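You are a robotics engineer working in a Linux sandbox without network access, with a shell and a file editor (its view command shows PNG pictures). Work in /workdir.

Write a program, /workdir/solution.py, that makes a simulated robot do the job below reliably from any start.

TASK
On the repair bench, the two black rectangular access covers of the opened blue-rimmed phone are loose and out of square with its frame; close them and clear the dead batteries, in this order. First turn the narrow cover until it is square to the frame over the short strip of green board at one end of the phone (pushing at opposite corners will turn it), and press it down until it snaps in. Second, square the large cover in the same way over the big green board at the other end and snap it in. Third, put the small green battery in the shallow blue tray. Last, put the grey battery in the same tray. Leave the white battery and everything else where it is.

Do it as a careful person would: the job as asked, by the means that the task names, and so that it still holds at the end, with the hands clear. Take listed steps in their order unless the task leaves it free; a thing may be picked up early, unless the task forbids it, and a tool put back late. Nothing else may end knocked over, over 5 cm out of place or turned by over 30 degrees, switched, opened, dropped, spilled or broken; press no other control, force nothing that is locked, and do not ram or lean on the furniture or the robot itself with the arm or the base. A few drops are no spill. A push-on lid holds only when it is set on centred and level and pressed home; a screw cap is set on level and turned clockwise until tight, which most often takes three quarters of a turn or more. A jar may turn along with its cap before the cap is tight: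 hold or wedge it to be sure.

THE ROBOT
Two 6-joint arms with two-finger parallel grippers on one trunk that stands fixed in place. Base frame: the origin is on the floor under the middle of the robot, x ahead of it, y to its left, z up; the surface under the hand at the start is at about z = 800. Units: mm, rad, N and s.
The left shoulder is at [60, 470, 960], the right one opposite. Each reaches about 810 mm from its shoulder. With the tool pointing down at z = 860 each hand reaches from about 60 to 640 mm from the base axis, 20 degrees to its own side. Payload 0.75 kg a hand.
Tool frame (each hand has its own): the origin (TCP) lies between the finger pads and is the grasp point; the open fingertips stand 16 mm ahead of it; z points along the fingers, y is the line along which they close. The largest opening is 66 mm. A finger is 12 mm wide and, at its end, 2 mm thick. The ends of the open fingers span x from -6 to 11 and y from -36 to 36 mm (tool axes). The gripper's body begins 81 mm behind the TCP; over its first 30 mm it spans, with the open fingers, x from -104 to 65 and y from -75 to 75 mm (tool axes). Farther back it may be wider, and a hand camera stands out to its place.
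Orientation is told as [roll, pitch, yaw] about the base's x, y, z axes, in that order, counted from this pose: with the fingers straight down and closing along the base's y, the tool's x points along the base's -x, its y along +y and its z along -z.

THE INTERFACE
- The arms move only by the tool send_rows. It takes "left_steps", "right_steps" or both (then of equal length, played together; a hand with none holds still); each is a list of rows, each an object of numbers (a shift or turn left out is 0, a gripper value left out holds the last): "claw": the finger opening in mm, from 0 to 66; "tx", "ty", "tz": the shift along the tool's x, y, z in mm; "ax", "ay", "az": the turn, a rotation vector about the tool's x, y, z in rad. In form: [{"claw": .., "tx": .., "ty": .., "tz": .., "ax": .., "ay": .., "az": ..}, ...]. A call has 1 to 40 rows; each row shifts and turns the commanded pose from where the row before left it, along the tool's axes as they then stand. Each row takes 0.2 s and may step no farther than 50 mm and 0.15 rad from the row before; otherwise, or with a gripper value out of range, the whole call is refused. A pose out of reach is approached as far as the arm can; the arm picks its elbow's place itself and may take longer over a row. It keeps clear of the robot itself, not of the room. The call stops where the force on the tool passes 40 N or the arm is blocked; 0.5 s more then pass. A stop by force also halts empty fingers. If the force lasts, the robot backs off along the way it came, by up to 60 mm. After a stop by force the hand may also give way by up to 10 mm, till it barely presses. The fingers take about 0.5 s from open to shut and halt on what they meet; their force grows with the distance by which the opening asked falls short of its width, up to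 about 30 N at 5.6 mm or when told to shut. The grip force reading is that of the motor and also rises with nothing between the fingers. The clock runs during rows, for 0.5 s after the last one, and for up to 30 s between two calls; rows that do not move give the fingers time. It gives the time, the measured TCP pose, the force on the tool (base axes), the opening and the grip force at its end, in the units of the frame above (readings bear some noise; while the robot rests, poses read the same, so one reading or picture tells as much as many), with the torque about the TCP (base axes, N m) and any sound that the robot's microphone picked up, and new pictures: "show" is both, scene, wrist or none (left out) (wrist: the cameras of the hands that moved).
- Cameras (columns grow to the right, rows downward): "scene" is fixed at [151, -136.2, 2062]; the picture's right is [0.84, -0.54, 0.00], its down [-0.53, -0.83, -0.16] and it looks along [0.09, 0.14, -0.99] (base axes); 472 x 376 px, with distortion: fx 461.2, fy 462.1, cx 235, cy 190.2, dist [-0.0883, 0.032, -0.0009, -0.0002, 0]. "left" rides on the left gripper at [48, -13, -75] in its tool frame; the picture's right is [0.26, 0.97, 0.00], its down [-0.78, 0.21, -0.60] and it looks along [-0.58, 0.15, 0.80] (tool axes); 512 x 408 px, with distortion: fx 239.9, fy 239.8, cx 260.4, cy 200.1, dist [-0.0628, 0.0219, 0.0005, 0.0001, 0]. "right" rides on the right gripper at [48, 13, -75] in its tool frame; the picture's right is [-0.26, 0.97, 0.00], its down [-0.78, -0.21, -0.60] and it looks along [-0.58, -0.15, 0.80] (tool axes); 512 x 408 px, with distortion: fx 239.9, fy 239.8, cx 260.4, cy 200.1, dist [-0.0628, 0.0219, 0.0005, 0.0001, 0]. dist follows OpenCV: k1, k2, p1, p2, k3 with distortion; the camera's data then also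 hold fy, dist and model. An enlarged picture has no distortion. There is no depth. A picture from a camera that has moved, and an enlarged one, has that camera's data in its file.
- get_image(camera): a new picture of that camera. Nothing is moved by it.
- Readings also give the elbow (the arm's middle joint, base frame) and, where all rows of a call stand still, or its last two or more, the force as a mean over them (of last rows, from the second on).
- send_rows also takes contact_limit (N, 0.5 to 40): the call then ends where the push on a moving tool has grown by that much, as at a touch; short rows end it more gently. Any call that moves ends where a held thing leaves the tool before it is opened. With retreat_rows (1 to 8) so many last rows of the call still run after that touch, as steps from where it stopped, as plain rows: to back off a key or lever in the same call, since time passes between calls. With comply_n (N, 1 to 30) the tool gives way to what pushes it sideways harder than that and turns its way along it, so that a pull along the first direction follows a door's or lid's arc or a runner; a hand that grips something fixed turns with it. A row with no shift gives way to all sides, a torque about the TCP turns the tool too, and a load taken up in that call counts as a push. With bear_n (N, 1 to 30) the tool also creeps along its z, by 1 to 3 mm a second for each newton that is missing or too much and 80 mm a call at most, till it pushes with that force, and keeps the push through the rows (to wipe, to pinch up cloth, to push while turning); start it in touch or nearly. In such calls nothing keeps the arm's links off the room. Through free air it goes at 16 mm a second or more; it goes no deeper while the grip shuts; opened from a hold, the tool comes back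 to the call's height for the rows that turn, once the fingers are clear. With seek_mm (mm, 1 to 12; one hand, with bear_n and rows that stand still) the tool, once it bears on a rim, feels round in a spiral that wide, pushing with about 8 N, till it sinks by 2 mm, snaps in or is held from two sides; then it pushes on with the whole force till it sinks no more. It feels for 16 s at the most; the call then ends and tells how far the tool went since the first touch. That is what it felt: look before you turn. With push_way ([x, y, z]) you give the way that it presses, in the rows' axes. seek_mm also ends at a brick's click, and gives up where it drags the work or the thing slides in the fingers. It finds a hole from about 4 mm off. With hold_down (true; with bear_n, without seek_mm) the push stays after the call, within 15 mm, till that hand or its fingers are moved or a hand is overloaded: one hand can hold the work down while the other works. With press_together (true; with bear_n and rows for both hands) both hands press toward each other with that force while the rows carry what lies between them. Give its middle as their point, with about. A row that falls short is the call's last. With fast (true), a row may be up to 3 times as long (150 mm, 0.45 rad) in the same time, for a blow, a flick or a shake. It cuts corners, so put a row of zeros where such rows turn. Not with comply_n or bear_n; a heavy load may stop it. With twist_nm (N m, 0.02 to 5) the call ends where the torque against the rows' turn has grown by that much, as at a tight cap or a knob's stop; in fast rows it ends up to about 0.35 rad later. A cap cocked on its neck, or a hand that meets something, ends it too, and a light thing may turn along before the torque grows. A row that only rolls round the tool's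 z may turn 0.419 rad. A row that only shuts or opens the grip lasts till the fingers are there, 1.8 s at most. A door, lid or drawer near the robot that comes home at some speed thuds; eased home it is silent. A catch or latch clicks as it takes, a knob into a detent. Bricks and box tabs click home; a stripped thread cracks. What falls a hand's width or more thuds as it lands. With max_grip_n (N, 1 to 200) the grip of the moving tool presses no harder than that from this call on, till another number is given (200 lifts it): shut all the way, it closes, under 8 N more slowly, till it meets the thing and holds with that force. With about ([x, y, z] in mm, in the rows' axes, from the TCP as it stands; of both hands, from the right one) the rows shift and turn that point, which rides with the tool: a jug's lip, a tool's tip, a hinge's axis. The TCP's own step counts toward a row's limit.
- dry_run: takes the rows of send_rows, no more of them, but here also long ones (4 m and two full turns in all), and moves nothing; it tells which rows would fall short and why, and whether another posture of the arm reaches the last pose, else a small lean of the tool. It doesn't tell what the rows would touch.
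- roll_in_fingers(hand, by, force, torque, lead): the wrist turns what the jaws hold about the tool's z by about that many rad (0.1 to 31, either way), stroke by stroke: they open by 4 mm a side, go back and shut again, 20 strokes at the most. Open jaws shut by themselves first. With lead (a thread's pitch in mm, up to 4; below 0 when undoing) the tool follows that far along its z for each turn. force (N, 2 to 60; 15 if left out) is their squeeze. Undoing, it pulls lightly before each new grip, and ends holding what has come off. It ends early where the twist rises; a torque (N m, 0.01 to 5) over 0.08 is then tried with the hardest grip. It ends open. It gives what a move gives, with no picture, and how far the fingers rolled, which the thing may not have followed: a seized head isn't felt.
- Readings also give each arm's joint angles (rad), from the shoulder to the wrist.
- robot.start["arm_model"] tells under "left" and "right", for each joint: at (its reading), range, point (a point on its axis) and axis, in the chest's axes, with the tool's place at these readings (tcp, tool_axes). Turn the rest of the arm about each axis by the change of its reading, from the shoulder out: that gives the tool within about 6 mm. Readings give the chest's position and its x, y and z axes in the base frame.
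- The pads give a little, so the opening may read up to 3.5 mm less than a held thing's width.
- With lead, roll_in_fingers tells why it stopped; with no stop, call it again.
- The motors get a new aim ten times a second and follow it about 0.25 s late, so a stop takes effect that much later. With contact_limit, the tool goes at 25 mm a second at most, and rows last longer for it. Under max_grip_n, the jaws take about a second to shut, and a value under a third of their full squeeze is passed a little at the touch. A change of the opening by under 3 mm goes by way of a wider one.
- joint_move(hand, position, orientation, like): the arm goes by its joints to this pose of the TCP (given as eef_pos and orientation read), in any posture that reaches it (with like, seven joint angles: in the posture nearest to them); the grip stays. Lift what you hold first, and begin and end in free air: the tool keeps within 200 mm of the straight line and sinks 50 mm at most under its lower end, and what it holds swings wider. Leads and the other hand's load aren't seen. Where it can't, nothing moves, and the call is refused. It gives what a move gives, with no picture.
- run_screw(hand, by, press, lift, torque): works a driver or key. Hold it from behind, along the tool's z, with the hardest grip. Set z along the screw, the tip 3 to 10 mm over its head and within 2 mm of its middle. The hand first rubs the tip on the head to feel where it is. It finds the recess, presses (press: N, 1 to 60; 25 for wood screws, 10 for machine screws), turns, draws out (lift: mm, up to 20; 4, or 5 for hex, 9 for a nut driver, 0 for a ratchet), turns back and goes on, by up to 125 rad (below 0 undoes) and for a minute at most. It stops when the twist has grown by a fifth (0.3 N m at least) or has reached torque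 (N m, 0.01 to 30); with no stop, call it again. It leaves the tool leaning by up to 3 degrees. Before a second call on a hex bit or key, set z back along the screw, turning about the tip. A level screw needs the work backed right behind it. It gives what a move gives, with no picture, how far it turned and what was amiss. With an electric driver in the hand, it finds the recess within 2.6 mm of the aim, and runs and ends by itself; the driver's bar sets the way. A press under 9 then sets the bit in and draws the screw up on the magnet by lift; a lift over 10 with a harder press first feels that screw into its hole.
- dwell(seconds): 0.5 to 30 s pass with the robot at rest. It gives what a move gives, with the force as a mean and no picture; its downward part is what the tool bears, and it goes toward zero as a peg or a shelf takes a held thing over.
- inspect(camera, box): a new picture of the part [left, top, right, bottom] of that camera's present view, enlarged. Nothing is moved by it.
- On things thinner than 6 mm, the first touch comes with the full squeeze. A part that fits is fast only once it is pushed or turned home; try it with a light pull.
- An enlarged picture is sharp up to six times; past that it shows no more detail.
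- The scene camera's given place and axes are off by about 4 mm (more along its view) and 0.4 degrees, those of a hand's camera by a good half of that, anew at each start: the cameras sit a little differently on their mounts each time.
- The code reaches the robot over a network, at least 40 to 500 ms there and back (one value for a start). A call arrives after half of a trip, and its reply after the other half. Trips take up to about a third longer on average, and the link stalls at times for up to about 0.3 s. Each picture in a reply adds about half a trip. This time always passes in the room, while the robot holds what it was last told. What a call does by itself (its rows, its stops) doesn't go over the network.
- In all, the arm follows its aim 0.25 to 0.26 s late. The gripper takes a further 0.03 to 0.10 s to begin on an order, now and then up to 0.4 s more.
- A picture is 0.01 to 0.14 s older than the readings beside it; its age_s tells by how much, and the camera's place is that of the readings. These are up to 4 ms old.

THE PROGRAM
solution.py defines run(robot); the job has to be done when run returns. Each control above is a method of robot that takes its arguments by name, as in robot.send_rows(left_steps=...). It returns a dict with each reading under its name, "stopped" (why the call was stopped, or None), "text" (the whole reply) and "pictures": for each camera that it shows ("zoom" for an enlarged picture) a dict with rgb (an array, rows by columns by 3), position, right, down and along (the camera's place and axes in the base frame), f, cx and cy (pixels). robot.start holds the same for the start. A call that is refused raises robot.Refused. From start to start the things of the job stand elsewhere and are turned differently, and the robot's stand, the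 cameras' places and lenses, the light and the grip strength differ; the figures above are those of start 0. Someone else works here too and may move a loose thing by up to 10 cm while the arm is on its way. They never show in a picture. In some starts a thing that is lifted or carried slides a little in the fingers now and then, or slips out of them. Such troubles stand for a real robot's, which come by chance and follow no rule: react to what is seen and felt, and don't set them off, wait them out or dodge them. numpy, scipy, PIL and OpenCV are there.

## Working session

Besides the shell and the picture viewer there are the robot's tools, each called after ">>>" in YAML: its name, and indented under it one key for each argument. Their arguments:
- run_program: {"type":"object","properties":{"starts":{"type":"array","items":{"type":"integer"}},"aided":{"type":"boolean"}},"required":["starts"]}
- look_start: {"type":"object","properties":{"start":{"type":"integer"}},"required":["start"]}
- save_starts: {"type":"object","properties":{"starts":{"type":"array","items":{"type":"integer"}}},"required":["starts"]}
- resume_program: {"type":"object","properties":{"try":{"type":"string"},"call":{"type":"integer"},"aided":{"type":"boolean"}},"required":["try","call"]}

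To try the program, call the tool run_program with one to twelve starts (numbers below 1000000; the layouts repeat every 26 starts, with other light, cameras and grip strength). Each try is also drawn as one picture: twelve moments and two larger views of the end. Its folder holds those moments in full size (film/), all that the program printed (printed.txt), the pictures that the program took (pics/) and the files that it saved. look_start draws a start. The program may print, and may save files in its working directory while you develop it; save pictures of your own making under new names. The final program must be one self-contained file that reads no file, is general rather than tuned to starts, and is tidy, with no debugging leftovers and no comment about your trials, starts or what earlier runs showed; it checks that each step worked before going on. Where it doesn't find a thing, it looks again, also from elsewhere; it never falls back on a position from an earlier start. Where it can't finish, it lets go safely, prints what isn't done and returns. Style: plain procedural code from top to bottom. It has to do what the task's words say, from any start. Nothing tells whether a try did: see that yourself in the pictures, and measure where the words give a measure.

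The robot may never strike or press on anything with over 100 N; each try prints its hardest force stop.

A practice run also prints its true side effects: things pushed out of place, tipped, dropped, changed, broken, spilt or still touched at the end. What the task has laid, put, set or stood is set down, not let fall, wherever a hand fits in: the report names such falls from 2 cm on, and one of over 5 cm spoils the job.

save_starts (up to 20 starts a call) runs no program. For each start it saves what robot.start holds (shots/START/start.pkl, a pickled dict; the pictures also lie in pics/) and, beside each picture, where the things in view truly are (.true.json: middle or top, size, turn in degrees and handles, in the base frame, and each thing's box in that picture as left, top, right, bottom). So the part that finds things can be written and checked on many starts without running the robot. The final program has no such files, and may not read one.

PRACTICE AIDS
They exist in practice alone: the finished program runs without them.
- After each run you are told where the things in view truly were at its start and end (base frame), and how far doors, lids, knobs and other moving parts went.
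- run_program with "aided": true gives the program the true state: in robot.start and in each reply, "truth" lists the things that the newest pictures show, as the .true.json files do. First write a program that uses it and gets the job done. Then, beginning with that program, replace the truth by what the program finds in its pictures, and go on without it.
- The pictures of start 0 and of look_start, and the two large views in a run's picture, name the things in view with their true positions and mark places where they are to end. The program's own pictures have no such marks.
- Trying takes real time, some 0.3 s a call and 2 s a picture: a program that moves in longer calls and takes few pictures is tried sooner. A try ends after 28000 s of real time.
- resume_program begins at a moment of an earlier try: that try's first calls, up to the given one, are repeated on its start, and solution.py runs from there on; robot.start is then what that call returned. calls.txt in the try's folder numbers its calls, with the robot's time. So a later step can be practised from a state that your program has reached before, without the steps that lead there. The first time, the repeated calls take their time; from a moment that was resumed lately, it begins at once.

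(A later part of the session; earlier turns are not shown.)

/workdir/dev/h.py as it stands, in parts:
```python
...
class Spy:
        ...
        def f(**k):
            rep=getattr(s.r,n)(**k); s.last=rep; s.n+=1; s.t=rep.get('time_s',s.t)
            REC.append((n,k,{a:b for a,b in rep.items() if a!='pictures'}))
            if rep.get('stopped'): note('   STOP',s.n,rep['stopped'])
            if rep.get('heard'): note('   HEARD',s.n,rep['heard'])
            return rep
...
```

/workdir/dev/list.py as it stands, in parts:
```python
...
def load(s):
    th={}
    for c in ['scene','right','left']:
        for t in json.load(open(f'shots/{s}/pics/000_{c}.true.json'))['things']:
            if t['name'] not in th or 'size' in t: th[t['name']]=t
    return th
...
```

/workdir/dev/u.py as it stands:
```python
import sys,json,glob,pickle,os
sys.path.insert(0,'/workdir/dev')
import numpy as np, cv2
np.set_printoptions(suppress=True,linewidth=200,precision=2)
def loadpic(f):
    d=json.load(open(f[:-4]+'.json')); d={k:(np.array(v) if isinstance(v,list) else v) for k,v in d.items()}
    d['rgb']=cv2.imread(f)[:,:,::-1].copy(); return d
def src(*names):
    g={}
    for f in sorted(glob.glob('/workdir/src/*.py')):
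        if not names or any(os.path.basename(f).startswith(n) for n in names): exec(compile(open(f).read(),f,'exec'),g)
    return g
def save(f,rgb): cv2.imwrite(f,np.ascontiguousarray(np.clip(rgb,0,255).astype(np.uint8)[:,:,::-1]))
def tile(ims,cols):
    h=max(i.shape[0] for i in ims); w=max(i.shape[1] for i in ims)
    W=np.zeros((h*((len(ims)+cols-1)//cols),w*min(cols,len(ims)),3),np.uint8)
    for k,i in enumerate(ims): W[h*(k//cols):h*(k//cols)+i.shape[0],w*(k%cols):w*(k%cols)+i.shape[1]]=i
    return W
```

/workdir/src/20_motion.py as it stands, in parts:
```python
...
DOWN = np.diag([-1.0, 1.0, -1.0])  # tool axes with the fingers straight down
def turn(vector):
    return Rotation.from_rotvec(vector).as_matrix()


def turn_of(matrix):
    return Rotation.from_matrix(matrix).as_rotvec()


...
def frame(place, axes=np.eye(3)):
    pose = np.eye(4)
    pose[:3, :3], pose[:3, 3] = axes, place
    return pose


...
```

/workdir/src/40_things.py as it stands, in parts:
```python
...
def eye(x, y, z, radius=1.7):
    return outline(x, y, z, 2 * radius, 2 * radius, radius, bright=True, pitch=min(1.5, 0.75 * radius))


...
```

```bash
cd /workdir; cat > dev/t7.py <<'E'
from rp import *
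def rd(rep,side): return frame(rep[side+'_eef_pos'],Rotation.from_euler('xyz',rep[side+'_orientation']).as_matrix()@DOWN)
X=[]
for d in sorted(glob.glob('runs/0[23]*')):
    if int(d[5:8])<28 or not os.path.exists(d+'/seen.pkl'): continue
    rec=pickle.load(open(d+'/rec.pkl','rb')); c=None; seq=[]
    def flush():
        if len(seq)>=17:
            o=np.array([s[0] for s in seq]); rows=np.array([s[1] for s in seq]); k=np.polyfit(np.arange(len(o)),o,1)[0]
            V=rows[:,:,3:]*1000; X.append((k,rows))
            print(d[14:],len(o),'drift',k[:3].round(2),k[3:].round(2),'last',V[:,4:].mean((0,1)).round(1),'fwd',V[:,3].mean(0).round(0),'back',V[:,:2].mean((0,1)).round(0),'net',V.sum(1).mean(0).round(2))
        seq.clear()
    for i,(n,k,rep) in enumerate(rec,1):
        if n!='send_rows': continue
        side='left' if 'left_steps' in k else 'right'; rows=np.array([[w[a] for a in('tx','ty','tz','ax','ay','az')] for w in k[side+'_steps']]); r=rd(rep,side)
        if len(rows)!=9 or rep['stopped'] or np.abs(rows[2]).max()>0.2: flush(); c=None; continue
        if c is None: c=r; continue
        for w in rows: c=c@frame(w[:3],turn(w[3:]))
        seq.append((np.r_[turn_of(r[:3,:3].T@c[:3,:3])*1000,r[:3,:3].T@(c-r)[:3,3]],rows))
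    flush()
pickle.dump(X,open('dev/DR.pkl','wb'))
E
python3 dev/t7.py
```

```text
343 18 drift [ 0.19 -0.05  0.22] [ 0.02 -0.08  0.06] last [-1.4 -5.7 -0.4] fwd [ 46. -18.   2.] back [-19.  23.   0.] net [ 0.17 -0.17  0.78]
357 17 drift [ 0.24 -0.42  0.05] [0.02 0.   0.09] last [ 2.3 -6.3 -0.8] fwd [ 46.   9. -14.] back [-29.  11.   9.] net [-0.06  0.12 -0.29]
378 18 drift [ 0.16 -0.06  0.08] [-0.04  0.    0.  ] last [-0.9 -5.7  0.3] fwd [ 47. -13.   7.] back [-21.  22.  -4.] net [-0.28  1.83  0.83]
387 33 drift [-0.37 -0.36  0.43] [-0.    0.01  0.  ] last [-2.6 -6.   1.9] fwd [ 42. -28.  10.] back [-15.  29. -10.] net [0.09 0.58 0.33]
387 22 drift [-0.33 -0.15  0.34] [ 0.01  0.01 -0.01] last [-2.4 -6.3  1.9] fwd [ 44. -24.  23.] back [-16.  28. -16.] net [-0.18  0.36  0.73]
391 25 drift [-0.36 -0.1  -0.44] [ 0.01 -0.01  0.01] last [ 4.9 -3.3 -2.2] fwd [31. 38. -4.] back [-28. -11.   8.] net [0.  0.2 0.6]
401 17 drift [ 0.09  0.28 -0.01] [-0.01  0.02 -0.02] last [-5.4  2.8  0.4] fwd [-30. -40.   3.] back [28. 14. -2.] net [-0.94  1.65  1.24]
403 19 drift [-0.37 -0.07  0.02] [-0.03  0.04 -0.01] last [ 4.7 -3.4 -0.1] fwd [33. 36.  5.] back [-28. -10.  -2.] net [ 0.   -0.26  1.05]
406 35 drift [-0.2   0.3   0.18] [0.   0.01 0.03] last [-3.6  2.6 -0.8] fwd [-28. -32.   2.] back [23. 10.  1.] net [-0.06  0.17  0.63]
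411 17 drift [-0.21  0.43  0.46] [-0.02 -0.02 -0.05] last [ 5.3 -0.7 -0.9] fwd [12. 44. -2.] back [-19. -20.   3.] net [ 0.06 -0.12  0.59]
413 41 drift [-0.37 -0.2   0.33] [0.01 0.01 0.  ] last [-2.6 -5.8  1.8] fwd [ 42. -29.  10.] back [-15.  29.  -9.] net [-0.05  0.41  1.  ]
413 41 drift [-0.26 -0.23  0.32] [ 0.   -0.   -0.03] last [-2.3 -6.4  2.1] fwd [ 43. -23.  29.] back [-15.  29. -20.] net [0.41 2.98 0.  ]
413 41 drift [-0.38 -0.18  0.29] [ 0.01 -0.   -0.02] last [-1.8 -7.   2.6] fwd [ 43. -17.  35.] back [-17.  26. -23.] net [-0.49  0.51  0.83]
413 29 drift [ 0.57 -2.49  1.66] [-0.3   0.13  0.94] last [-1.2 -6.8  4. ] fwd [ 47. -15.  26.] back [-20.  26. -23.] net [0.83 2.93 0.17]
414 23 drift [ 0.04 -0.38  0.04] [-0.03  0.01 -0.  ] last [-0.3  5.  -0.4] fwd [-44.   2.   4.] back [ 23. -13.  -1.] net [0.17 0.48 1.17]
```

```bash
cd /workdir; cat > dev/t8.py <<'E'
from rp import *
for k,rows in pickle.load(open('dev/DR.pkl','rb')):
    e=[];f=[]
    for R in rows:
        c=np.eye(4)
        for w in R: c=c@frame(w[:3],turn(w[3:]))
        v=turn_of(c[:3,:3])*1000; e.append(v-v.round()); f.append(c[:3,3]-c[:3,3].round(1))
    print(k[:3].round(2),np.mean(e,0).round(2),np.std(e,0).round(2),'|',k[3:].round(2),np.mean(f,0).round(3))
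E
python3 dev/t8.py
```

```text
[ 0.19 -0.05  0.22] [0.04 0.03 0.3 ] [0.03 0.03 0.01] | [ 0.02 -0.08  0.06] [ 0.01  0.03 -0.  ]
[ 0.24 -0.42  0.05] [-0.26 -0.03  0.25] [0.04 0.09 0.01] | [0.02 0.   0.09] [-0.02 -0.   -0.04]
[ 0.16 -0.06  0.08] [ 0.08 -0.05  0.28] [0.07 0.06 0.09] | [-0.04  0.    0.  ] [-0.01 -0.01  0.01]
[-0.37 -0.36  0.43] [-0.01 -0.28  0.19] [0.06 0.03 0.04] | [-0.    0.01  0.  ] [-0.   -0.02 -0.01]
[-0.33 -0.15  0.34] [ 0.22 -0.34  0.17] [0.03 0.02 0.02] | [ 0.01  0.01 -0.01] [-0.01  0.01 -0.01]
[-0.36 -0.1  -0.44] [-0.24  0.11  0.26] [0.01 0.03 0.03] | [ 0.01 -0.01  0.01] [ 0.03 -0.02 -0.03]
[ 0.09  0.28 -0.01] [-0.05 -0.02  0.26] [0.04 0.06 0.02] | [-0.01  0.02 -0.02] [ 0.01  0.02 -0.03]
[-0.37 -0.07  0.02] [0.03 0.07 0.31] [0.01 0.03 0.02] | [-0.03  0.04 -0.01] [-0.01 -0.01  0.02]
[-0.2   0.3   0.18] [ 0.05 -0.07 -0.46] [0.01 0.01 0.01] | [0.   0.01 0.03] [ 0.03 -0.   -0.03]
[-0.21  0.43  0.46] [-0.09 -0.    0.41] [0.01 0.01 0.01] | [-0.02 -0.02 -0.05] [ 0.02  0.03 -0.01]
[-0.37 -0.2   0.33] [-0.   -0.25  0.21] [0.06 0.03 0.03] | [0.01 0.01 0.  ] [ 0.03 -0.03 -0.01]
[-0.26 -0.23  0.32] [ 0.3  -0.31  0.16] [0.09 0.21 0.1 ] | [ 0.   -0.   -0.03] [ 0.01 -0.01 -0.02]
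[-0.38 -0.18  0.29] [ 0.38 -0.42  0.16] [0.28 0.14 0.02] | [ 0.01 -0.   -0.02] [ 0.02  0.01 -0.03]
[ 0.57 -2.49  1.66] [0.24 0.41 0.16] [0.09 0.12 0.02] | [-0.3   0.13  0.94] [-0.   -0.01  0.01]
[ 0.04 -0.38  0.04] [-0.06 -0.05  0.33] [0.02 0.03 0.31] | [-0.03  0.01 -0.  ] [ 0.02  0.   -0.03]
```

```bash
cd /workdir; f(){ E='s/x/x/' W=170 dev/lg $1 $2 $3 | grep -v '^plan' | sed -e 's/phone [0-9./]* //' -e 's/base \[[^]]*\]//' | cut -c1-110; }; echo 406; f 406 45 175; echo 404; f 404 45 110
```

```text
406
 45 r z854.4 large 0.98/1/0.00 rel [16.6 6.9 3.4 0 0 65.9]  err [-1 -0.4 -1.1] 
 47 r z825.0 large 1.00/1/0.00 rel [16.6 6.8 3.4 0 0 65.9]  err [-1 -0.4 -1.1] 
 arrive x1 b [-1.2 -0.2 -2 ] [0.3 -0.6 0.4] z808.0
 54 r H z824.2 large 0.94/1/0.00 rel [-1 2 20 -0.2 -0.1 -0.6]  err [-0.8 -0.4 -1 ] 
 arrive x6 b [-1.2 -0.5 -1.8] [-0.5 0.2 0.3] z809.9
 61 r H z810.0 large 0.94/1/0.00 rel [0.4 -0.6 5.8 0 0 0.3]  err [-0.9 -0.5 -1 ] 
 arrive x2 b [-0.9 -0.2 -1.3] [-0.4 0.1 -0.6] z809.9
 64 r H z809.3 large 0.94/1/0.00 rel [0.4 -0.1 5.1 0.1 0.1 0.4]  err [-1 -0.5 -0.9] 
 arrive x4 b [-0.7 -0.4 -1.6] [0 0.3 -0.3] z809.9
 69 r H z809.7 large 0.93/1/0.00 rel [0.1 -0.4 5.5 -0.1 0.2 0.5]  err [-0.9 -0.5 -0.9] 
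 arrive x6 b [-1.1 -0.6 -2 ] [-0.4 -0.7 -0.9] z809.9
 76 r H z809.1 large 0.95/1/0.00 rel [0.2 0.6 5 0 0.2 0.6]  err [-0.7 -0.4 -0.9] 
 arrive x6 b [-1 -0.1 -1.7] [0 0.5 0 ] z809.9
 83 r H z809.9 large 0.94/1/0.00 rel [-0.4 -1.2 5.7 0 0 0.8]  err [-0.7 -0.4 -0.8] 
 arrive x6 b [-0.6 -0.7 -2.1] [-0.5 -0.6 0 ] z809.9
 90 r H z809.7 large 0.92/1/0.00 rel [0.3 -0.4 5.6 -0.2 -0.4 0.9]  err [-0.9 -0.5 -0.8] 
 arrive x6 b [-0.8 -0.7 -2.3] [0.1 -0.5 -0.7] z809.9
 97 r H z809.3 large 0.92/1/0.00 rel [0.2 0.3 5.1 -0.3 -0.3 1.1]  err [-0.7 -0.4 -0.8] 
 102 r z852.3 large 0.76/1/0.00 rel [0.8 -0.6 0 1 ]  err [-1.3 -0.4 -0.8] 
 104 r z821.0 large 0.95/1/0.00 rel [0.4 -0.4 2.1 0 -2.4 1.6]  err [-1.1 -0.4 -0.6] 
 push home 104
 arrive x1 b [-0.6 -0.7 -2.2] [-0.7 0.1 -0.4] z805.2
 111 r z851.0 large 0.72/1/0.00 rel [0.9 -0.5 0 0.8]  err [-1.3 -0.5 -0.6] 
 113 r z820.2 large 0.94/1/0.00 rel [0.6 -0.3 1.9 -0.1 -3 1.4]  err [-1.1 -0.5 -0.5] 
 press 6 114
 press 12 115
 press 20 116
 120 r z859.2 large 0.75/1/0.00 rel [0.6 -0.6 0 1 ]  err [-1.5 -0.3 -0.5] 
!! SETBACK 120 the large cover has not snapped in
== large cover 120 t 270.9
 122 r z861.8 large 0.95/1/0.00 rel [0 -0.1 0 1.7]  err [-1.5 -0.3 -0.6] 
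 124 r z849.0 large 0.76/1/0.00 rel [0.8 -0.6 0 0.8]  err [-1.6 -0.2 -0.6] 
 126 r z820.5 large 0.93/1/0.00 rel [0.4 -0.3 1.8 0.2 -2.3 1.5]  err [-1.4 -0.2 -0.5] 
 push home 126
 arrive x2 b [-0.4 -0.4 -2.4] [0.1 -0.9 -0.1] z805.2
 134 r z851.6 large 0.79/1/0.00 rel [0.9 -0.5 0 0.7]  err [-1.5 -0.3 -0.5] 
 136 r z820.8 large 0.94/1/0.00 rel [0.5 -0.2 1.9 0.2 -2.5 1.4]  err [-1.2 -0.3 -0.4] 
 press 6 137
 press 12 138
 press 20 139
 143 r z860.4 large 0.78/1/0.00 rel [0.6 -0.4 0 1.2]  err [-1.7 -0.2 -0.5] 
!! SETBACK 143 the large cover has not snapped in
== large cover 143 t 328.9
 145 r z861.4 large 0.97/1/0.00 rel [-0.1 -0.1 0 1.7]  err [-1.6 -0.2 -0.6] 
 147 r z853.9 large 0.83/1/0.00 rel [0.7 -0.6 0 0.8]  err [-1.8 -0.2 -0.6] 
 149 r z824.3 large 0.96/1/0.00 rel [0.5 -0.3 1.6 0.1 -2.6 1.5]  err [-1.5 -0.2 -0.5] 
 arrive x1 b [-0.5 -0.3 -2.4] [0.3 -0.4 -0.1] z809.6
 width 48.0 58.0
!! SETBACK 152 the large cover is not in the fingers
== large cover 155 t 360.2
 157 r z861.1 large 0.99/1/0.00 rel [0.1 0.3 0 0.2]  err [-1.5 -0.1 -0.6] 
 159 r z850.0 large 0.98/1/0.00 rel [0.1 0 0 0 ]  err [-1.3 -0.1 -0.6] 
 161 r z821.3 large 0.95/1/0.00 rel [0.2 0 0 -0.1]  err [-1.3 -0.2 -0.5] 
 press 6 162
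 HEARD 163 snap
 166 r z860.6 large 0.92/1/0.00 rel [-0.3 0 0 -0.1]  err [-1.5 -0.3 -0.4] 
== green battery 166 t 388.9
 move off 167 [5.9 0 -2.4] z1020
 169 l z862.6 green 1.00/1/0.07 [295.3 -5.7 800 0 0 -177.9] err [-1 0.8 -1.1] 
 171 l z862.5 tray 0.99/0.58/0.03 [413.6 64.7 800 0 0 -3.6] err [0.3 0.9 -0.7] 
 173 l z844.8 green 0.95/1/0.08 [290.8 -1.8 800 0 0 -178 ] err [-0.9 0.9 -0.7] 
 175 l z816.3 (any green 0.77/1/0.08) green 0.77/1/0.08 [290.6 -2.1 800 0 0 -177.9] err [-1.1 0.9 -0.6] 
 arrive x1 b [0 0 0] [-0.3 0.2 1.8] z799.0
404
 46 r H z822.7 large 0.93/1/0.00 rel [-1.4 3.4 18.5 -0.1 -0.5 0 ]  err [-0.6 -1.8 -2 ] 
 arrive x1 b [-0.6 0.3 0.3] [0.1 0 0 ] z809.9
 48 r H z809.7 large 0.86/1/0.00 rel [-0.3 -0.4 5.5 0.4 -0.2 0.2]  err [-0.9 -1.8 -2.1] 
 arrive x1 b [-0.6 0.2 0.1] [0.1 0.3 0.5] z809.9
 50 r H z810.5 large 0.88/1/0.00 rel [0.9 2.7 6.3 0.2 -0.3 0.3]  err [-0.8 -1.9 -2 ] 
 arrive x5 b [-0.6 0.1 -0.3] [-0.3 -0.1 -0.4] z809.9
 56 r H z809.5 large 0.92/1/0.00 rel [0.6 1.8 5.3 0.2 -0.2 -0.2]  err [-0.8 -1.9 -2 ] 
 arrive x1 b [-0.7 0.1 -0.4] [0.3 -0.2 0.3] z809.9
 58 r H z810.2 large 0.91/1/0.00 rel [0.4 0.9 6 0 -0.2 -0.3]  err [-0.8 -1.9 -2 ] 
 arrive x6 b [-0.7 0 -0.2] [-0.1 0.5 -0.2] z809.9
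 65 r H z809.8 large 0.95/1/0.00 rel [0.8 2.4 5.6 0.1 -0.2 -0.7]  err [-0.7 -1.9 -2 ] 
!! SETBACK 69 the right hand row 6 (right hand): the held thing left the tool
 move off 71 [0.9 0.7 8.9] z834
 move off 72 [0.5 -0.7 7.9] z860
 recover 72
 arrive x1 b [-0.7 0 -0.2] [0.1 0.6 8.4] z867.9
 arrive x1 b [-0.7 0.1 0 ] [0.1 -0.2 -0.5] z876.3
== large cover 74 t 182.4
 76 r z860.1 large 0.99/1/0.00 rel [1 -0.9 3.9 -1.9 -2.5 -0.4]  err [-0.9 -2 -2 ] 
 78 r z854.8 large 0.99/1/0.00 rel [0.1 -0.4 4.7 -3 -3.2 0.2]  err [-1.2 -2 -2 ] 
 80 r z824.4 large 0.96/1/0.00 rel [-0.1 -0.6 4.6 -3.2 -3 0.3]  err [-0.8 -2 -2.1] 
 press 6 81
 press 12 82
 press 20 83
 87 r z861.1 large 0.82/1/0.00 rel [0.3 -0.9 0 -0.6]  err [-1 -2.1 -2.1] 
!! SETBACK 87 the large cover has not snapped in
== large cover 87 t 227.9
 89 r z860.6 large 0.98/1/0.00 rel [-0.1 -0.7 0 -0.7]  err [-1.2 -2.2 -2.1] 
 91 r z851.1 large 0.79/1/0.00 rel [0.3 -0.7 0 -0.5]  err [-1.5 -2.2 -2.1] 
 93 r z819.7 large 0.67/1/0.00 rel [0.5 -1 0 -0.6]  err [-1.5 -2.3 -2.1] 
 push home 93
 arrive x1 b [-0.9 0.1 -0.4] [0.8 -0.2 0.7] z805.2
 100 r z849.5 large 0.92/1/0.00 rel [0.1 -0.3 0 -0.1]  err [-1.5 -2.3 -2.2] 
 102 r z819.9 large 0.88/1/0.00 rel [0.2 -0.4 0 -0.2]  err [-1.5 -2.4 -2.2] 
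 press 6 103
 HEARD 104 snap
 107 r z860.5 large 1.00/1/0.00 rel [-0.4 -0.2 0 -0.2]  err [-2 -2.4 -2.2] 
== green battery 107 t 278.1
 110 l z858.1 green 1.00/0.90/0.06 [264.4 15.6 800 0 0 -95.3] err [-2.3 -0.1 -2.2] 
```

```bash
cd /workdir; f(){ E='s/x/x/' W=170 dev/lg $1 $2 $3 | grep -v '^plan' | sed -e 's/phone [0-9./]* //' -e 's/base \[[^]]*\]//' | cut -c1-110; }; echo 411; f 411 58 122; echo 409; f 409 40 76
```

```text
411
 59 r z853.9 large 0.99/1/0.00 rel [16.3 7.7 3.4 0 0 66.2]  err [-1.6 2.7 4.6] 
 61 r z821.1 large 1.00/1/0.00 rel [16.4 7.9 3.4 0 0 66.3]  err [-1.9 2.6 4.5] 
 arrive x5 b [1.7 -0.2 0.4] [0.6 0.2 1.3] z808.0
 71 r H z822.7 large 0.89/1/0.00 rel [-2.7 -2.3 17.7 0.2 -0.2 0.3]  err [-1.7 2.7 4.5] 
 arrive x1 b [1.8 -0.3 0.4] [-0.3 0.3 0 ] z810.7
 73 r H z810.6 large 0.91/1/0.00 rel [0.1 -0.1 5.6 0 -0.4 -0.3]  err [-1.7 2.7 4.5] 
 78 r z851.1 large 0.96/1/0.00 rel [-0.3 -0.2 0 -0.3]  err [-1.6 2.8 4.4] 
 80 r z818.2 large 0.98/1/0.00 rel [-0.4 -0.1 0 -0.4]  err [-1.6 2.9 4.3] 
 press 6 81
 press 12 82
 press 20 83
 87 r z861.1 large 0.94/1/0.00 rel [-0.1 -0.4 0 -0.7]  err [-1.3 3 4.3] 
!! SETBACK 87 the large cover has not snapped in
== large cover 87 t 199.3
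 89 r z861.5 large 0.97/1/0.00 rel [-0.2 -0.3 0 -0.6]  err [-1.7 3.1 4.2] 
 91 r z849.0 large 0.98/1/0.00 rel [-0.2 -0.3 0 -0.6]  err [-1.6 3.1 4.2] 
 93 r z817.8 large 0.99/1/0.00 rel [-0.2 -0.2 0 -0.7]  err [-1.7 3.1 4.1] 
 push home 93
 arrive x2 b [1.8 -0.2 1 ] [0.1 0.6 -0.5] z805.2
 101 r z847.7 large 0.93/1/0.00 rel [0.2 0.1 0 -0.4]  err [-1.6 3.1 4.1] 
 103 r z817.3 large 0.98/1/0.00 rel [0.2 0.3 0 -0.5]  err [-1.9 3.1 4.1] 
 press 6 104
 HEARD 105 snap
 108 r z861.7 large 0.87/1/0.00 rel [0.3 -0.2 0 -0.3]  err [-1.3 3.2 4.1] 
== green battery 108 t 236.4
 111 l z869.5 green 1.00/1/0.06 [358.4 22.8 800 0 0 -3.5] err [7.2 -0.7 -1.3] 
 113 l z863.7 tray 1.00/0.80/0.07 [472.6 60.6 800 0 0 90.4] err [7.9 -0.9 -1.5] 
 115 l z845.3 green 0.97/1/0.08 [352 21.3 800 0 0 -3.5] err [7.5 -0.9 -1.4] 
 117 l z815.3 green 0.80/1/0.07 [351.7 21 800 0 0 -3.4] err [7.8 -1 -1.3] 
 arrive x2 b [0 0 0] [0.5 0.3 2.6] z799.0
409
 40 r z858.2 narro 1.00/1/0.00 rel [0.4 0 0 0.2]  err [-1.6 1.3 -1.9] 
== large cover 40 t 88.3
 42 r z860.5 large 0.97/1/0.00 rel [16.3 6.9 3.4 0 0 66.1]  err [-0.9 1.2 -1.9] 
 44 r z857.4 large 0.94/1/0.00 rel [16.2 6.8 3.4 0 0 66.2]  err [2.2 1.2 -1.8] 
 46 r z824.3 large 0.94/1/0.00 rel [16.2 6.4 3.4 0 0 65.9]  err [2.4 1.3 -1.8] 
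 arrive x1 b [0.3 -0.5 1 ] [-0.2 -0.2 0.2] z810.6
 52 r H z823.7 large 0.88/1/0.00 rel [-0.5 -0.1 16.7 0 -0.2 0.5]  err [1.1 1.4 -1.9] 
 arrive x2 b [0.1 -0.4 1.2] [0 -0.3 -0.2] z812.7
 55 r H z812.7 large 0.97/1/0.00 rel [-0.2 -0.1 5.7 0.2 0 -0.2]  err [1.3 1.4 -1.8] 
 60 r z849.2 large 0.78/1/0.00 rel [0.7 -0.6 0 0.1]  err [1.2 1.4 -1.9] 
 62 r z817.0 large 0.63/1/0.00 rel [1.2 -0.5 0 -1.3]  err [1.2 1.5 -1.9] 
!! SETBACK 62 the large cover does not lie in the frame
== large cover 64 t 127.0
 66 r z857.5 large 0.75/0.81/0.00 rel [0.2 -0.3 0 0.4]  err [-1.2 1.4 -1.8] 
 69 l z854.7 large 0.96/1/0.00 rel [0.1 -0.7 0 -0.3]  err [-0.4 0.7 1 ] 
 71 l z823.8 large 0.80/1/0.00 rel [-0 -0.6 0 -0.5]  err [-0.7 0.7 1.1] 
 press 6 72
 HEARD 73 snap
 76 l z863.2 large 0.97/1/0.00 rel [-0 -0.3 0 0.1]  err [-0.5 0.6 1.1] 
== green battery 76 t 153.6
```

```bash
cd /workdir && ls && wc -l src/*.py && cat src/10_head.py src/20_motion.py
```

```text
__pycache__
dev
pics
runs
shots
solution.py
src
src_old2
src_old3
src_old4
src_old5
start0
    7 src/10_head.py
  331 src/20_motion.py
   49 src/30_camera.py
   77 src/35_edges.py
   79 src/40_things.py
   98 src/45_fit.py
  225 src/50_look.py
  173 src/60_handle.py
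  153 src/70_job.py
 1192 total
import itertools

import cv2
import numpy as np
from numpy.linalg import inv as inverse
from scipy.spatial.transform import Rotation

# ---------------------------------------------------------------- geometry (mm, rad)

DOWN = np.diag([-1.0, 1.0, -1.0])  # tool axes with the fingers straight down


def turn(vector):
    return Rotation.from_rotvec(vector).as_matrix()


def turn_of(matrix):
    return Rotation.from_matrix(matrix).as_rotvec()


def about_z(angle):
    return turn([0.0, 0.0, angle])


def frame(place, axes=np.eye(3)):
    pose = np.eye(4)
    pose[:3, :3], pose[:3, 3] = axes, place
    return pose


def apply(pose, points):
    return np.asarray(points, float) @ pose[:3, :3].T + pose[:3, 3]


def raised(pose, height):
    return frame(pose[:3, 3] + [0, 0, height], pose[:3, :3])


def at_height(pose, z):
    return raised(pose, z - pose[2, 3])


def yaw_of(pose):
    """The turn about z, told by the y axis: for a hand that is the line along which it closes."""
    return np.arctan2(-pose[0, 1], pose[1, 1])


def tilt_of(pose):
    return np.arccos(min(1.0, abs(pose[2, 2])))


def levelled(pose):
    return frame(pose[:3, 3], about_z(yaw_of(pose)))


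def wrap(angle):
    return (angle + np.pi) % (2 * np.pi) - np.pi


def pointing_down(place, yaw, lean=0.0):
    """A pose of the fingertips; they lean about the line along which they close."""
    return frame(place, about_z(yaw) @ DOWN @ turn([0.0, lean, 0.0]))


# ---------------------------------------------------------------- arms

JOINTS = [0, 1, 3, 4, 5, 6]
FRICTION = np.array([2.8, 8.3, 7.3, 4.0, 4.4, 5.4]) / 1000  # how far each joint trails its command
SHOULDER_FRICTION, SHOULDER_SAG = 24.5e-6, 44.5e-6  # and the shoulder more, for each mm of reach
STIFFNESS = np.array([43.0, 265.0, 227.0, 10.0, 37.0, 10.0])  # N m / rad
# The fingertips' frame has the tool's axes and lies midway between the two tip edges.
TIP = frame([3.2, 0.0, 16.2])
WIDE = 66.0  # the largest opening
EASY_REACH, WORK_REACH, LONG_REACH = 570.0, 585.0, 592.0  # from the shoulder to the wrist


def forward(arm, angles):
    """Tool pose and Jacobian at these six joint angles."""
    pose, axes, points = frame(arm["chest"]), [], []
    for axis, point, spin in zip(arm["axes"], arm["points"], turn(arm["axes"] * (angles - arm["at"])[:, None])):
        axes.append(pose[:3, :3] @ axis)
        points.append(apply(pose, point))
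        pose = pose @ frame(point - spin @ point, spin)
    pose = pose @ arm["tool"]
    axes = np.array(axes)
    return pose, np.hstack([np.cross(axes, pose[:3, 3] - points), axes]).T


def tip_slopes(arm, angles):
    """How far the fingertips go in x, y and z as each joint turns."""
    pose, jacobian = forward(arm, angles)
    return jacobian[:3] + np.cross(jacobian[3:].T, pose[:3, :3] @ arm["tip"][:3, 3]).T


def lead(arm, angles, ways):
    """How far the command has to be ahead of the joints to turn them these ways (1 or -1)."""
    lever = forward(arm, angles)[1][2, 1]
    return ways * FRICTION + np.eye(6)[1] * (SHOULDER_FRICTION * ways[1] * abs(lever) + SHOULDER_SAG * lever)


def solve(arm, pose, angles):
    """Joint angles near `angles` that put the tool at `pose`, or None."""
    angles = np.array(angles, float)
    for _ in range(20):
        now, jacobian = forward(arm, angles)
        miss = np.r_[pose[:3, 3] - now[:3, 3], turn_of(pose[:3, :3] @ now[:3, :3].T)]
        step = np.linalg.lstsq(jacobian, miss, rcond=None)[0]
        if np.abs(step).max() < 1e-5:
            return angles
        angles += step * min(1.0, 0.4 / np.abs(step).max())
    return None


def within_range(arm, angles, margin):
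    return angles is not None and np.all((angles > arm["range"][:, 0] + margin) & (angles < arm["range"][:, 1] - margin))


def bearing(arm, place):
    """Distance and direction of a place from the shoulder, seen from above."""
    way = place[:2] - arm["shoulder"][:2]
    return np.linalg.norm(way), np.arctan2(way[1], way[0])


def stretch(arm, pose):
    """How far the wrist is from the shoulder with the tool at this pose."""
    return np.linalg.norm(apply(pose, arm["wrist"]) - arm["shoulder"])


def drawn_in(arm, pose, limit):
    """The tool pose moved level toward the shoulder, as far as it takes to keep the stretch under `limit`."""
    way = apply(pose, arm["wrist"]) - arm["shoulder"]
    excess = max(0.0, 1 - np.sqrt(max(limit ** 2 - way[2] ** 2, 1e4)) / np.hypot(way[0], way[1]))
    return frame(pose[:3, 3] - excess * way * [1, 1, 0], pose[:3, :3])


def within_reach(arm, tips):
    """A pose of the fingertips, drawn in if the arm would have to stretch for it."""
    pose = reading_for(arm, tips)
    return frame(tips[:3, 3] + (drawn_in(arm, pose, EASY_REACH) - pose)[:3, 3], tips[:3, :3])


def posture(arm, tips):
    """The joint angles for a pose of the fingertips, or None if they are out of range."""
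    pose = reading_for(arm, tips)
    home = frame(arm["chest"]) @ arm["tool"]
    swing = bearing(arm, apply(pose, arm["wrist"]))[1] - bearing(arm, home[:3, 3])[1]
    roll = yaw_of(pose) - yaw_of(home) - swing
    rough = [arm["at"][0] + swing * arm["axes"][0, 2], 0.6, 1.4, 0.0, 1.1, arm["at"][5] + roll * arm["axes"][5, 2]]
    angles = solve(arm, pose, rough)
    if angles is None:
        return None
    angles[5] = wrap(angles[5])
    return angles if within_range(arm, angles, 0.15) and angles[4] > 0.3 else None


def take_reading(arm, reply):
    side = arm["side"]
    axes = Rotation.from_euler("xyz", reply[side + "_orientation"]).as_matrix() @ DOWN
    arm["read"] = frame(reply[side + "_eef_pos"], axes)
    rough = np.array(reply[side + "_joint angles"])[JOINTS]
    exact = solve(arm, arm["read"], rough)
    arm["angles"] = rough if exact is None else exact
    arm["width"] = reply[side + "_grip_width"]
    arm["snaps"] += str(reply.get("heard")).count("snap") - str(reply.get("heard")).count("pop")


def make_arm(robot, side):
    model, chest = robot.start["arm_model"][side], np.array(robot.start["chest position"])
    axes, points = np.array(model["axis"])[JOINTS], np.array(model["point"])[JOINTS]
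    tool = frame(model["tcp"], turn(turn_of(np.array(model["tool_axes"]).T)))
    arm = {
        "robot": robot, "side": side, "chest": chest, "tool": tool, "points": points,
        "axes": axes / np.linalg.norm(axes, axis=1, keepdims=True),
        "at": np.array(model["at"])[JOINTS], "range": np.array(model["range"])[JOINTS],
        "shoulder": chest + points[1], "wrist": apply(inverse(tool), points[4]),
        "bias": np.zeros(3),  # what has to be added to a command to arrive exactly
        "tip": TIP, "shift": np.zeros(3), "spin": np.eye(3),  # the arm's error, at the wrist
        "seen at": np.full(6, np.inf),  # the joint angles at which that error was last measured
        "stopped": False,
        "snaps": 0,  # covers heard to snap in, less those heard to pop out
    }
    take_reading(arm, robot.start)
    arm["command"] = arm["read"]
    sag = turn_of(arm["read"][:3, :3] @ DOWN)
    if np.linalg.norm(sag) < 0.03:  # the hand is told to point straight down, and sags from there about the shoulder
        arm["command"] = frame(arm["read"][:3, 3] - np.cross(sag * [1, 1, 0], arm["read"][:3, 3] - arm["shoulder"]), DOWN)
    arm["aim"] = solve(arm, arm["command"], arm["angles"])
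    return arm


def true_pose(arm):
    """Where the fingertips are, by the readings and the arm's error as last seen."""
    wrist = arm["read"] @ frame(arm["wrist"])
    return frame(wrist[:3, 3] + arm["shift"], arm["spin"] @ wrist[:3, :3]) @ frame(-arm["wrist"]) @ arm["tip"]


def wrist_pose(arm, tips):
    return tips @ inverse(arm["tip"]) @ frame(arm["wrist"])


def reading_for(arm, tips):
    wrist = wrist_pose(arm, tips)
    return frame(wrist[:3, 3] - arm["shift"], arm["spin"].T @ wrist[:3, :3]) @ frame(-arm["wrist"])


def note_error(arm, tips):
    """Work out the arm's error from where the fingertips are seen to be."""
    wrist = wrist_pose(arm, tips)
    arm["shift"] = wrist[:3, 3] - apply(arm["read"], arm["wrist"])
    arm["spin"] = turn(turn_of(wrist[:3, :3] @ arm["read"][:3, :3].T))


def short_steps(arm, path):
    """The path of joint angles, with more of them put in wherever a step is too long for one row."""
    steps = [arm["aim"]]
    for angles in path:
        step = inverse(forward(arm, steps[-1])[0]) @ forward(arm, angles)[0]
        count = int(max(np.linalg.norm(step[:3, 3]) / 45, np.linalg.norm(turn_of(step[:3, :3])) / 0.135)) + 1
        steps.extend(np.linspace(steps[-1], angles, count + 1)[1:])
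    return steps[1:]


def send(arm, path, claw=None):
    """Command these joint angles, one row each."""
    path = short_steps(arm, path)
    for first in range(0, len(path), 40):
        rows, command = [], arm["command"]
        for angles in path[first:first + 40]:
            step = inverse(command) @ forward(arm, angles)[0]
            shift, spin = np.round(step[:3, 3], 1), np.round(turn_of(step[:3, :3]), 3)
            command = command @ frame(shift, turn(spin))
            rows.append(dict(zip(("tx", "ty", "tz", "ax", "ay", "az"), map(float, np.r_[shift, spin]))))
            if claw is not None:
                rows[-1]["claw"] = round(float(np.clip(claw, 0, WIDE)), 1)
        reply = arm["robot"].send_rows(**{arm["side"] + "_steps": rows})
        arm["command"], arm["aim"] = command, angles
        take_reading(arm, reply)
        if reply["stopped"]:
            arm["command"], arm["aim"], arm["stopped"] = arm["read"], arm["angles"], True
            raise RuntimeError(f"the {arm['side']} hand {reply['stopped'].split(';')[0]}")


def set_fingers(arm, width):
    send(arm, [arm["aim"]] * 4, width)


def route(arm, angles, goal, speed):
    """Joint angles along a straight line to the tool pose `goal`, turning the way that the wrist allows."""
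    here = forward(arm, angles)[0]
    short = wrap(yaw_of(goal) - yaw_of(here))
    limit = max(LONG_REACH, stretch(arm, here), stretch(arm, goal)) + 0.01
    for yaw in (short, short - 2 * np.pi * np.sign(short)):
        lean = turn_of((about_z(yaw) @ here[:3, :3]).T @ goal[:3, :3])
        shift = goal[:3, 3] - here[:3, 3]
        count = max(np.linalg.norm(shift) / (0.2 * speed), (abs(yaw) + np.linalg.norm(lean)) / min(0.11, 0.002 * speed))
        path = [angles]
        for share in np.linspace(0, 1, int(count) + 2)[1:]:
            axes = about_z(share * yaw) @ here[:3, :3] @ turn(share * lean)
            path.append(solve(arm, drawn_in(arm, frame(here[:3, 3] + share * shift, axes), limit), path[-1]))
            if not within_range(arm, path[-1], 0.02):
                break
        else:
            return path[1:]
    raise RuntimeError(f"the {arm['side']} hand cannot reach {goal[:3, 3].round()}")


def move(arm, *goals, speed=40.0, claw=None):
    """Take the fingertips through these poses in straight lines, making up for the joints' friction."""
    angles, lag = arm["angles"], arm["aim"] - arm["angles"]
    path, run = [], np.zeros(6)
    for goal in goals:
        for ahead in route(arm, angles, reading_for(arm, goal), speed):
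            run = np.where((ahead - angles) * run > 0, run, 0) + ahead - angles
            new_lag = np.where(np.abs(run) > 0.001, lead(arm, ahead, np.sign(run)), lag)
            if np.abs(new_lag - lag).max() > 0.012:
                path.append(angles + lag + 0.8 * (new_lag - lag))
            angles, lag = ahead, new_lag
            path.append(angles + lag)
    send(arm, path, claw)


def rise_to(arm, z, speed):
    """Lift the fingertips at least to about this height."""
    for extra in (0, 2, 5):
        now = true_pose(arm)
        if now[2, 3] < z - 2.5:
            move(arm, at_height(now, z + extra), speed=speed)


def descent(arm, goal, bias):
    """Joint commands that draw back from `goal` and then come down on it with every joint turning."""
    angles = solve(arm, reading_for(arm, goal), arm["angles"])
    if not within_range(arm, angles, 0.05):
        raise RuntimeError(f"the {arm['side']} hand cannot reach {goal[:3, 3].round()}")
    slopes, swing = tip_slopes(arm, angles), np.array([0.012, 0.0, 0.008, 0.0, 0.0, 0.025])
    swing[[1, 3, 4]] = np.linalg.solve(slopes[:, [1, 3, 4]], [0, 0, -9.0] - slopes @ swing)
    end = angles + np.linalg.solve(forward(arm, angles)[1], np.r_[bias, 0, 0, 0])
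    back = end - swing + lead(arm, angles, -np.sign(swing))
    down = [end + lead(arm, angles, np.sign(swing)) - swing * share for share in (1, 0.8, 0.6, 0.4, 0.2, 0)]
    return [(arm["aim"] + back) / 2, back, back] + down


def arrive(arm, goal, sideways, height, tries=6):
    """Come down on `goal`, again and again until the readings are this close. Returns the miss.

    The joints stick and slip, so a small correction is no better than a new approach.
    """
    bias = arm["bias"]
    for _ in range(tries):
        send(arm, descent(arm, goal, bias))
        now = true_pose(arm)
        miss = now[:3, 3] - goal[:3, 3]
        bias = np.clip(bias - 0.3 * miss - 0.5 * (miss - np.clip(miss, -1.5, 1.5)), -6, 6)
        if np.hypot(*miss[:2]) < sideways and abs(miss[2]) < height and abs(wrap(yaw_of(now) - yaw_of(goal))) < sideways / 50:
            break
    if abs(miss[2]) < 1.5:
        arm["bias"] = bias
    return miss


def recover_command(arm):
    """A stop leaves the robot's command unknown: work it out from where an approach in free air ends."""
    bias = arm["bias"]
    for _ in range(2):
        goal = arm["angles"]
        arrive(arm, true_pose(arm), 0.0, 0.0, tries=1)
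        arm["bias"], arm["aim"] = bias, arm["aim"] + arm["angles"] - goal
        arm["command"] = forward(arm, arm["aim"])[0]
    arm["stopped"] = False


def press(arm, goal, force):
    """Press down at `goal` with about this force (N) and lift off, in one call: sounds between calls aren't reported."""
    path = descent(arm, goal, arm["bias"])
    push = -force * tip_slopes(arm, path[-1])[2] / 1000 / STIFFNESS
    shares = [0.25, 0.5, 0.75] + [1] * 8 + [0.5, 0]
    send(arm, path + [path[-1] + push * share for share in shares] + [(path[-1] + path[1]) / 2, path[1]])
```

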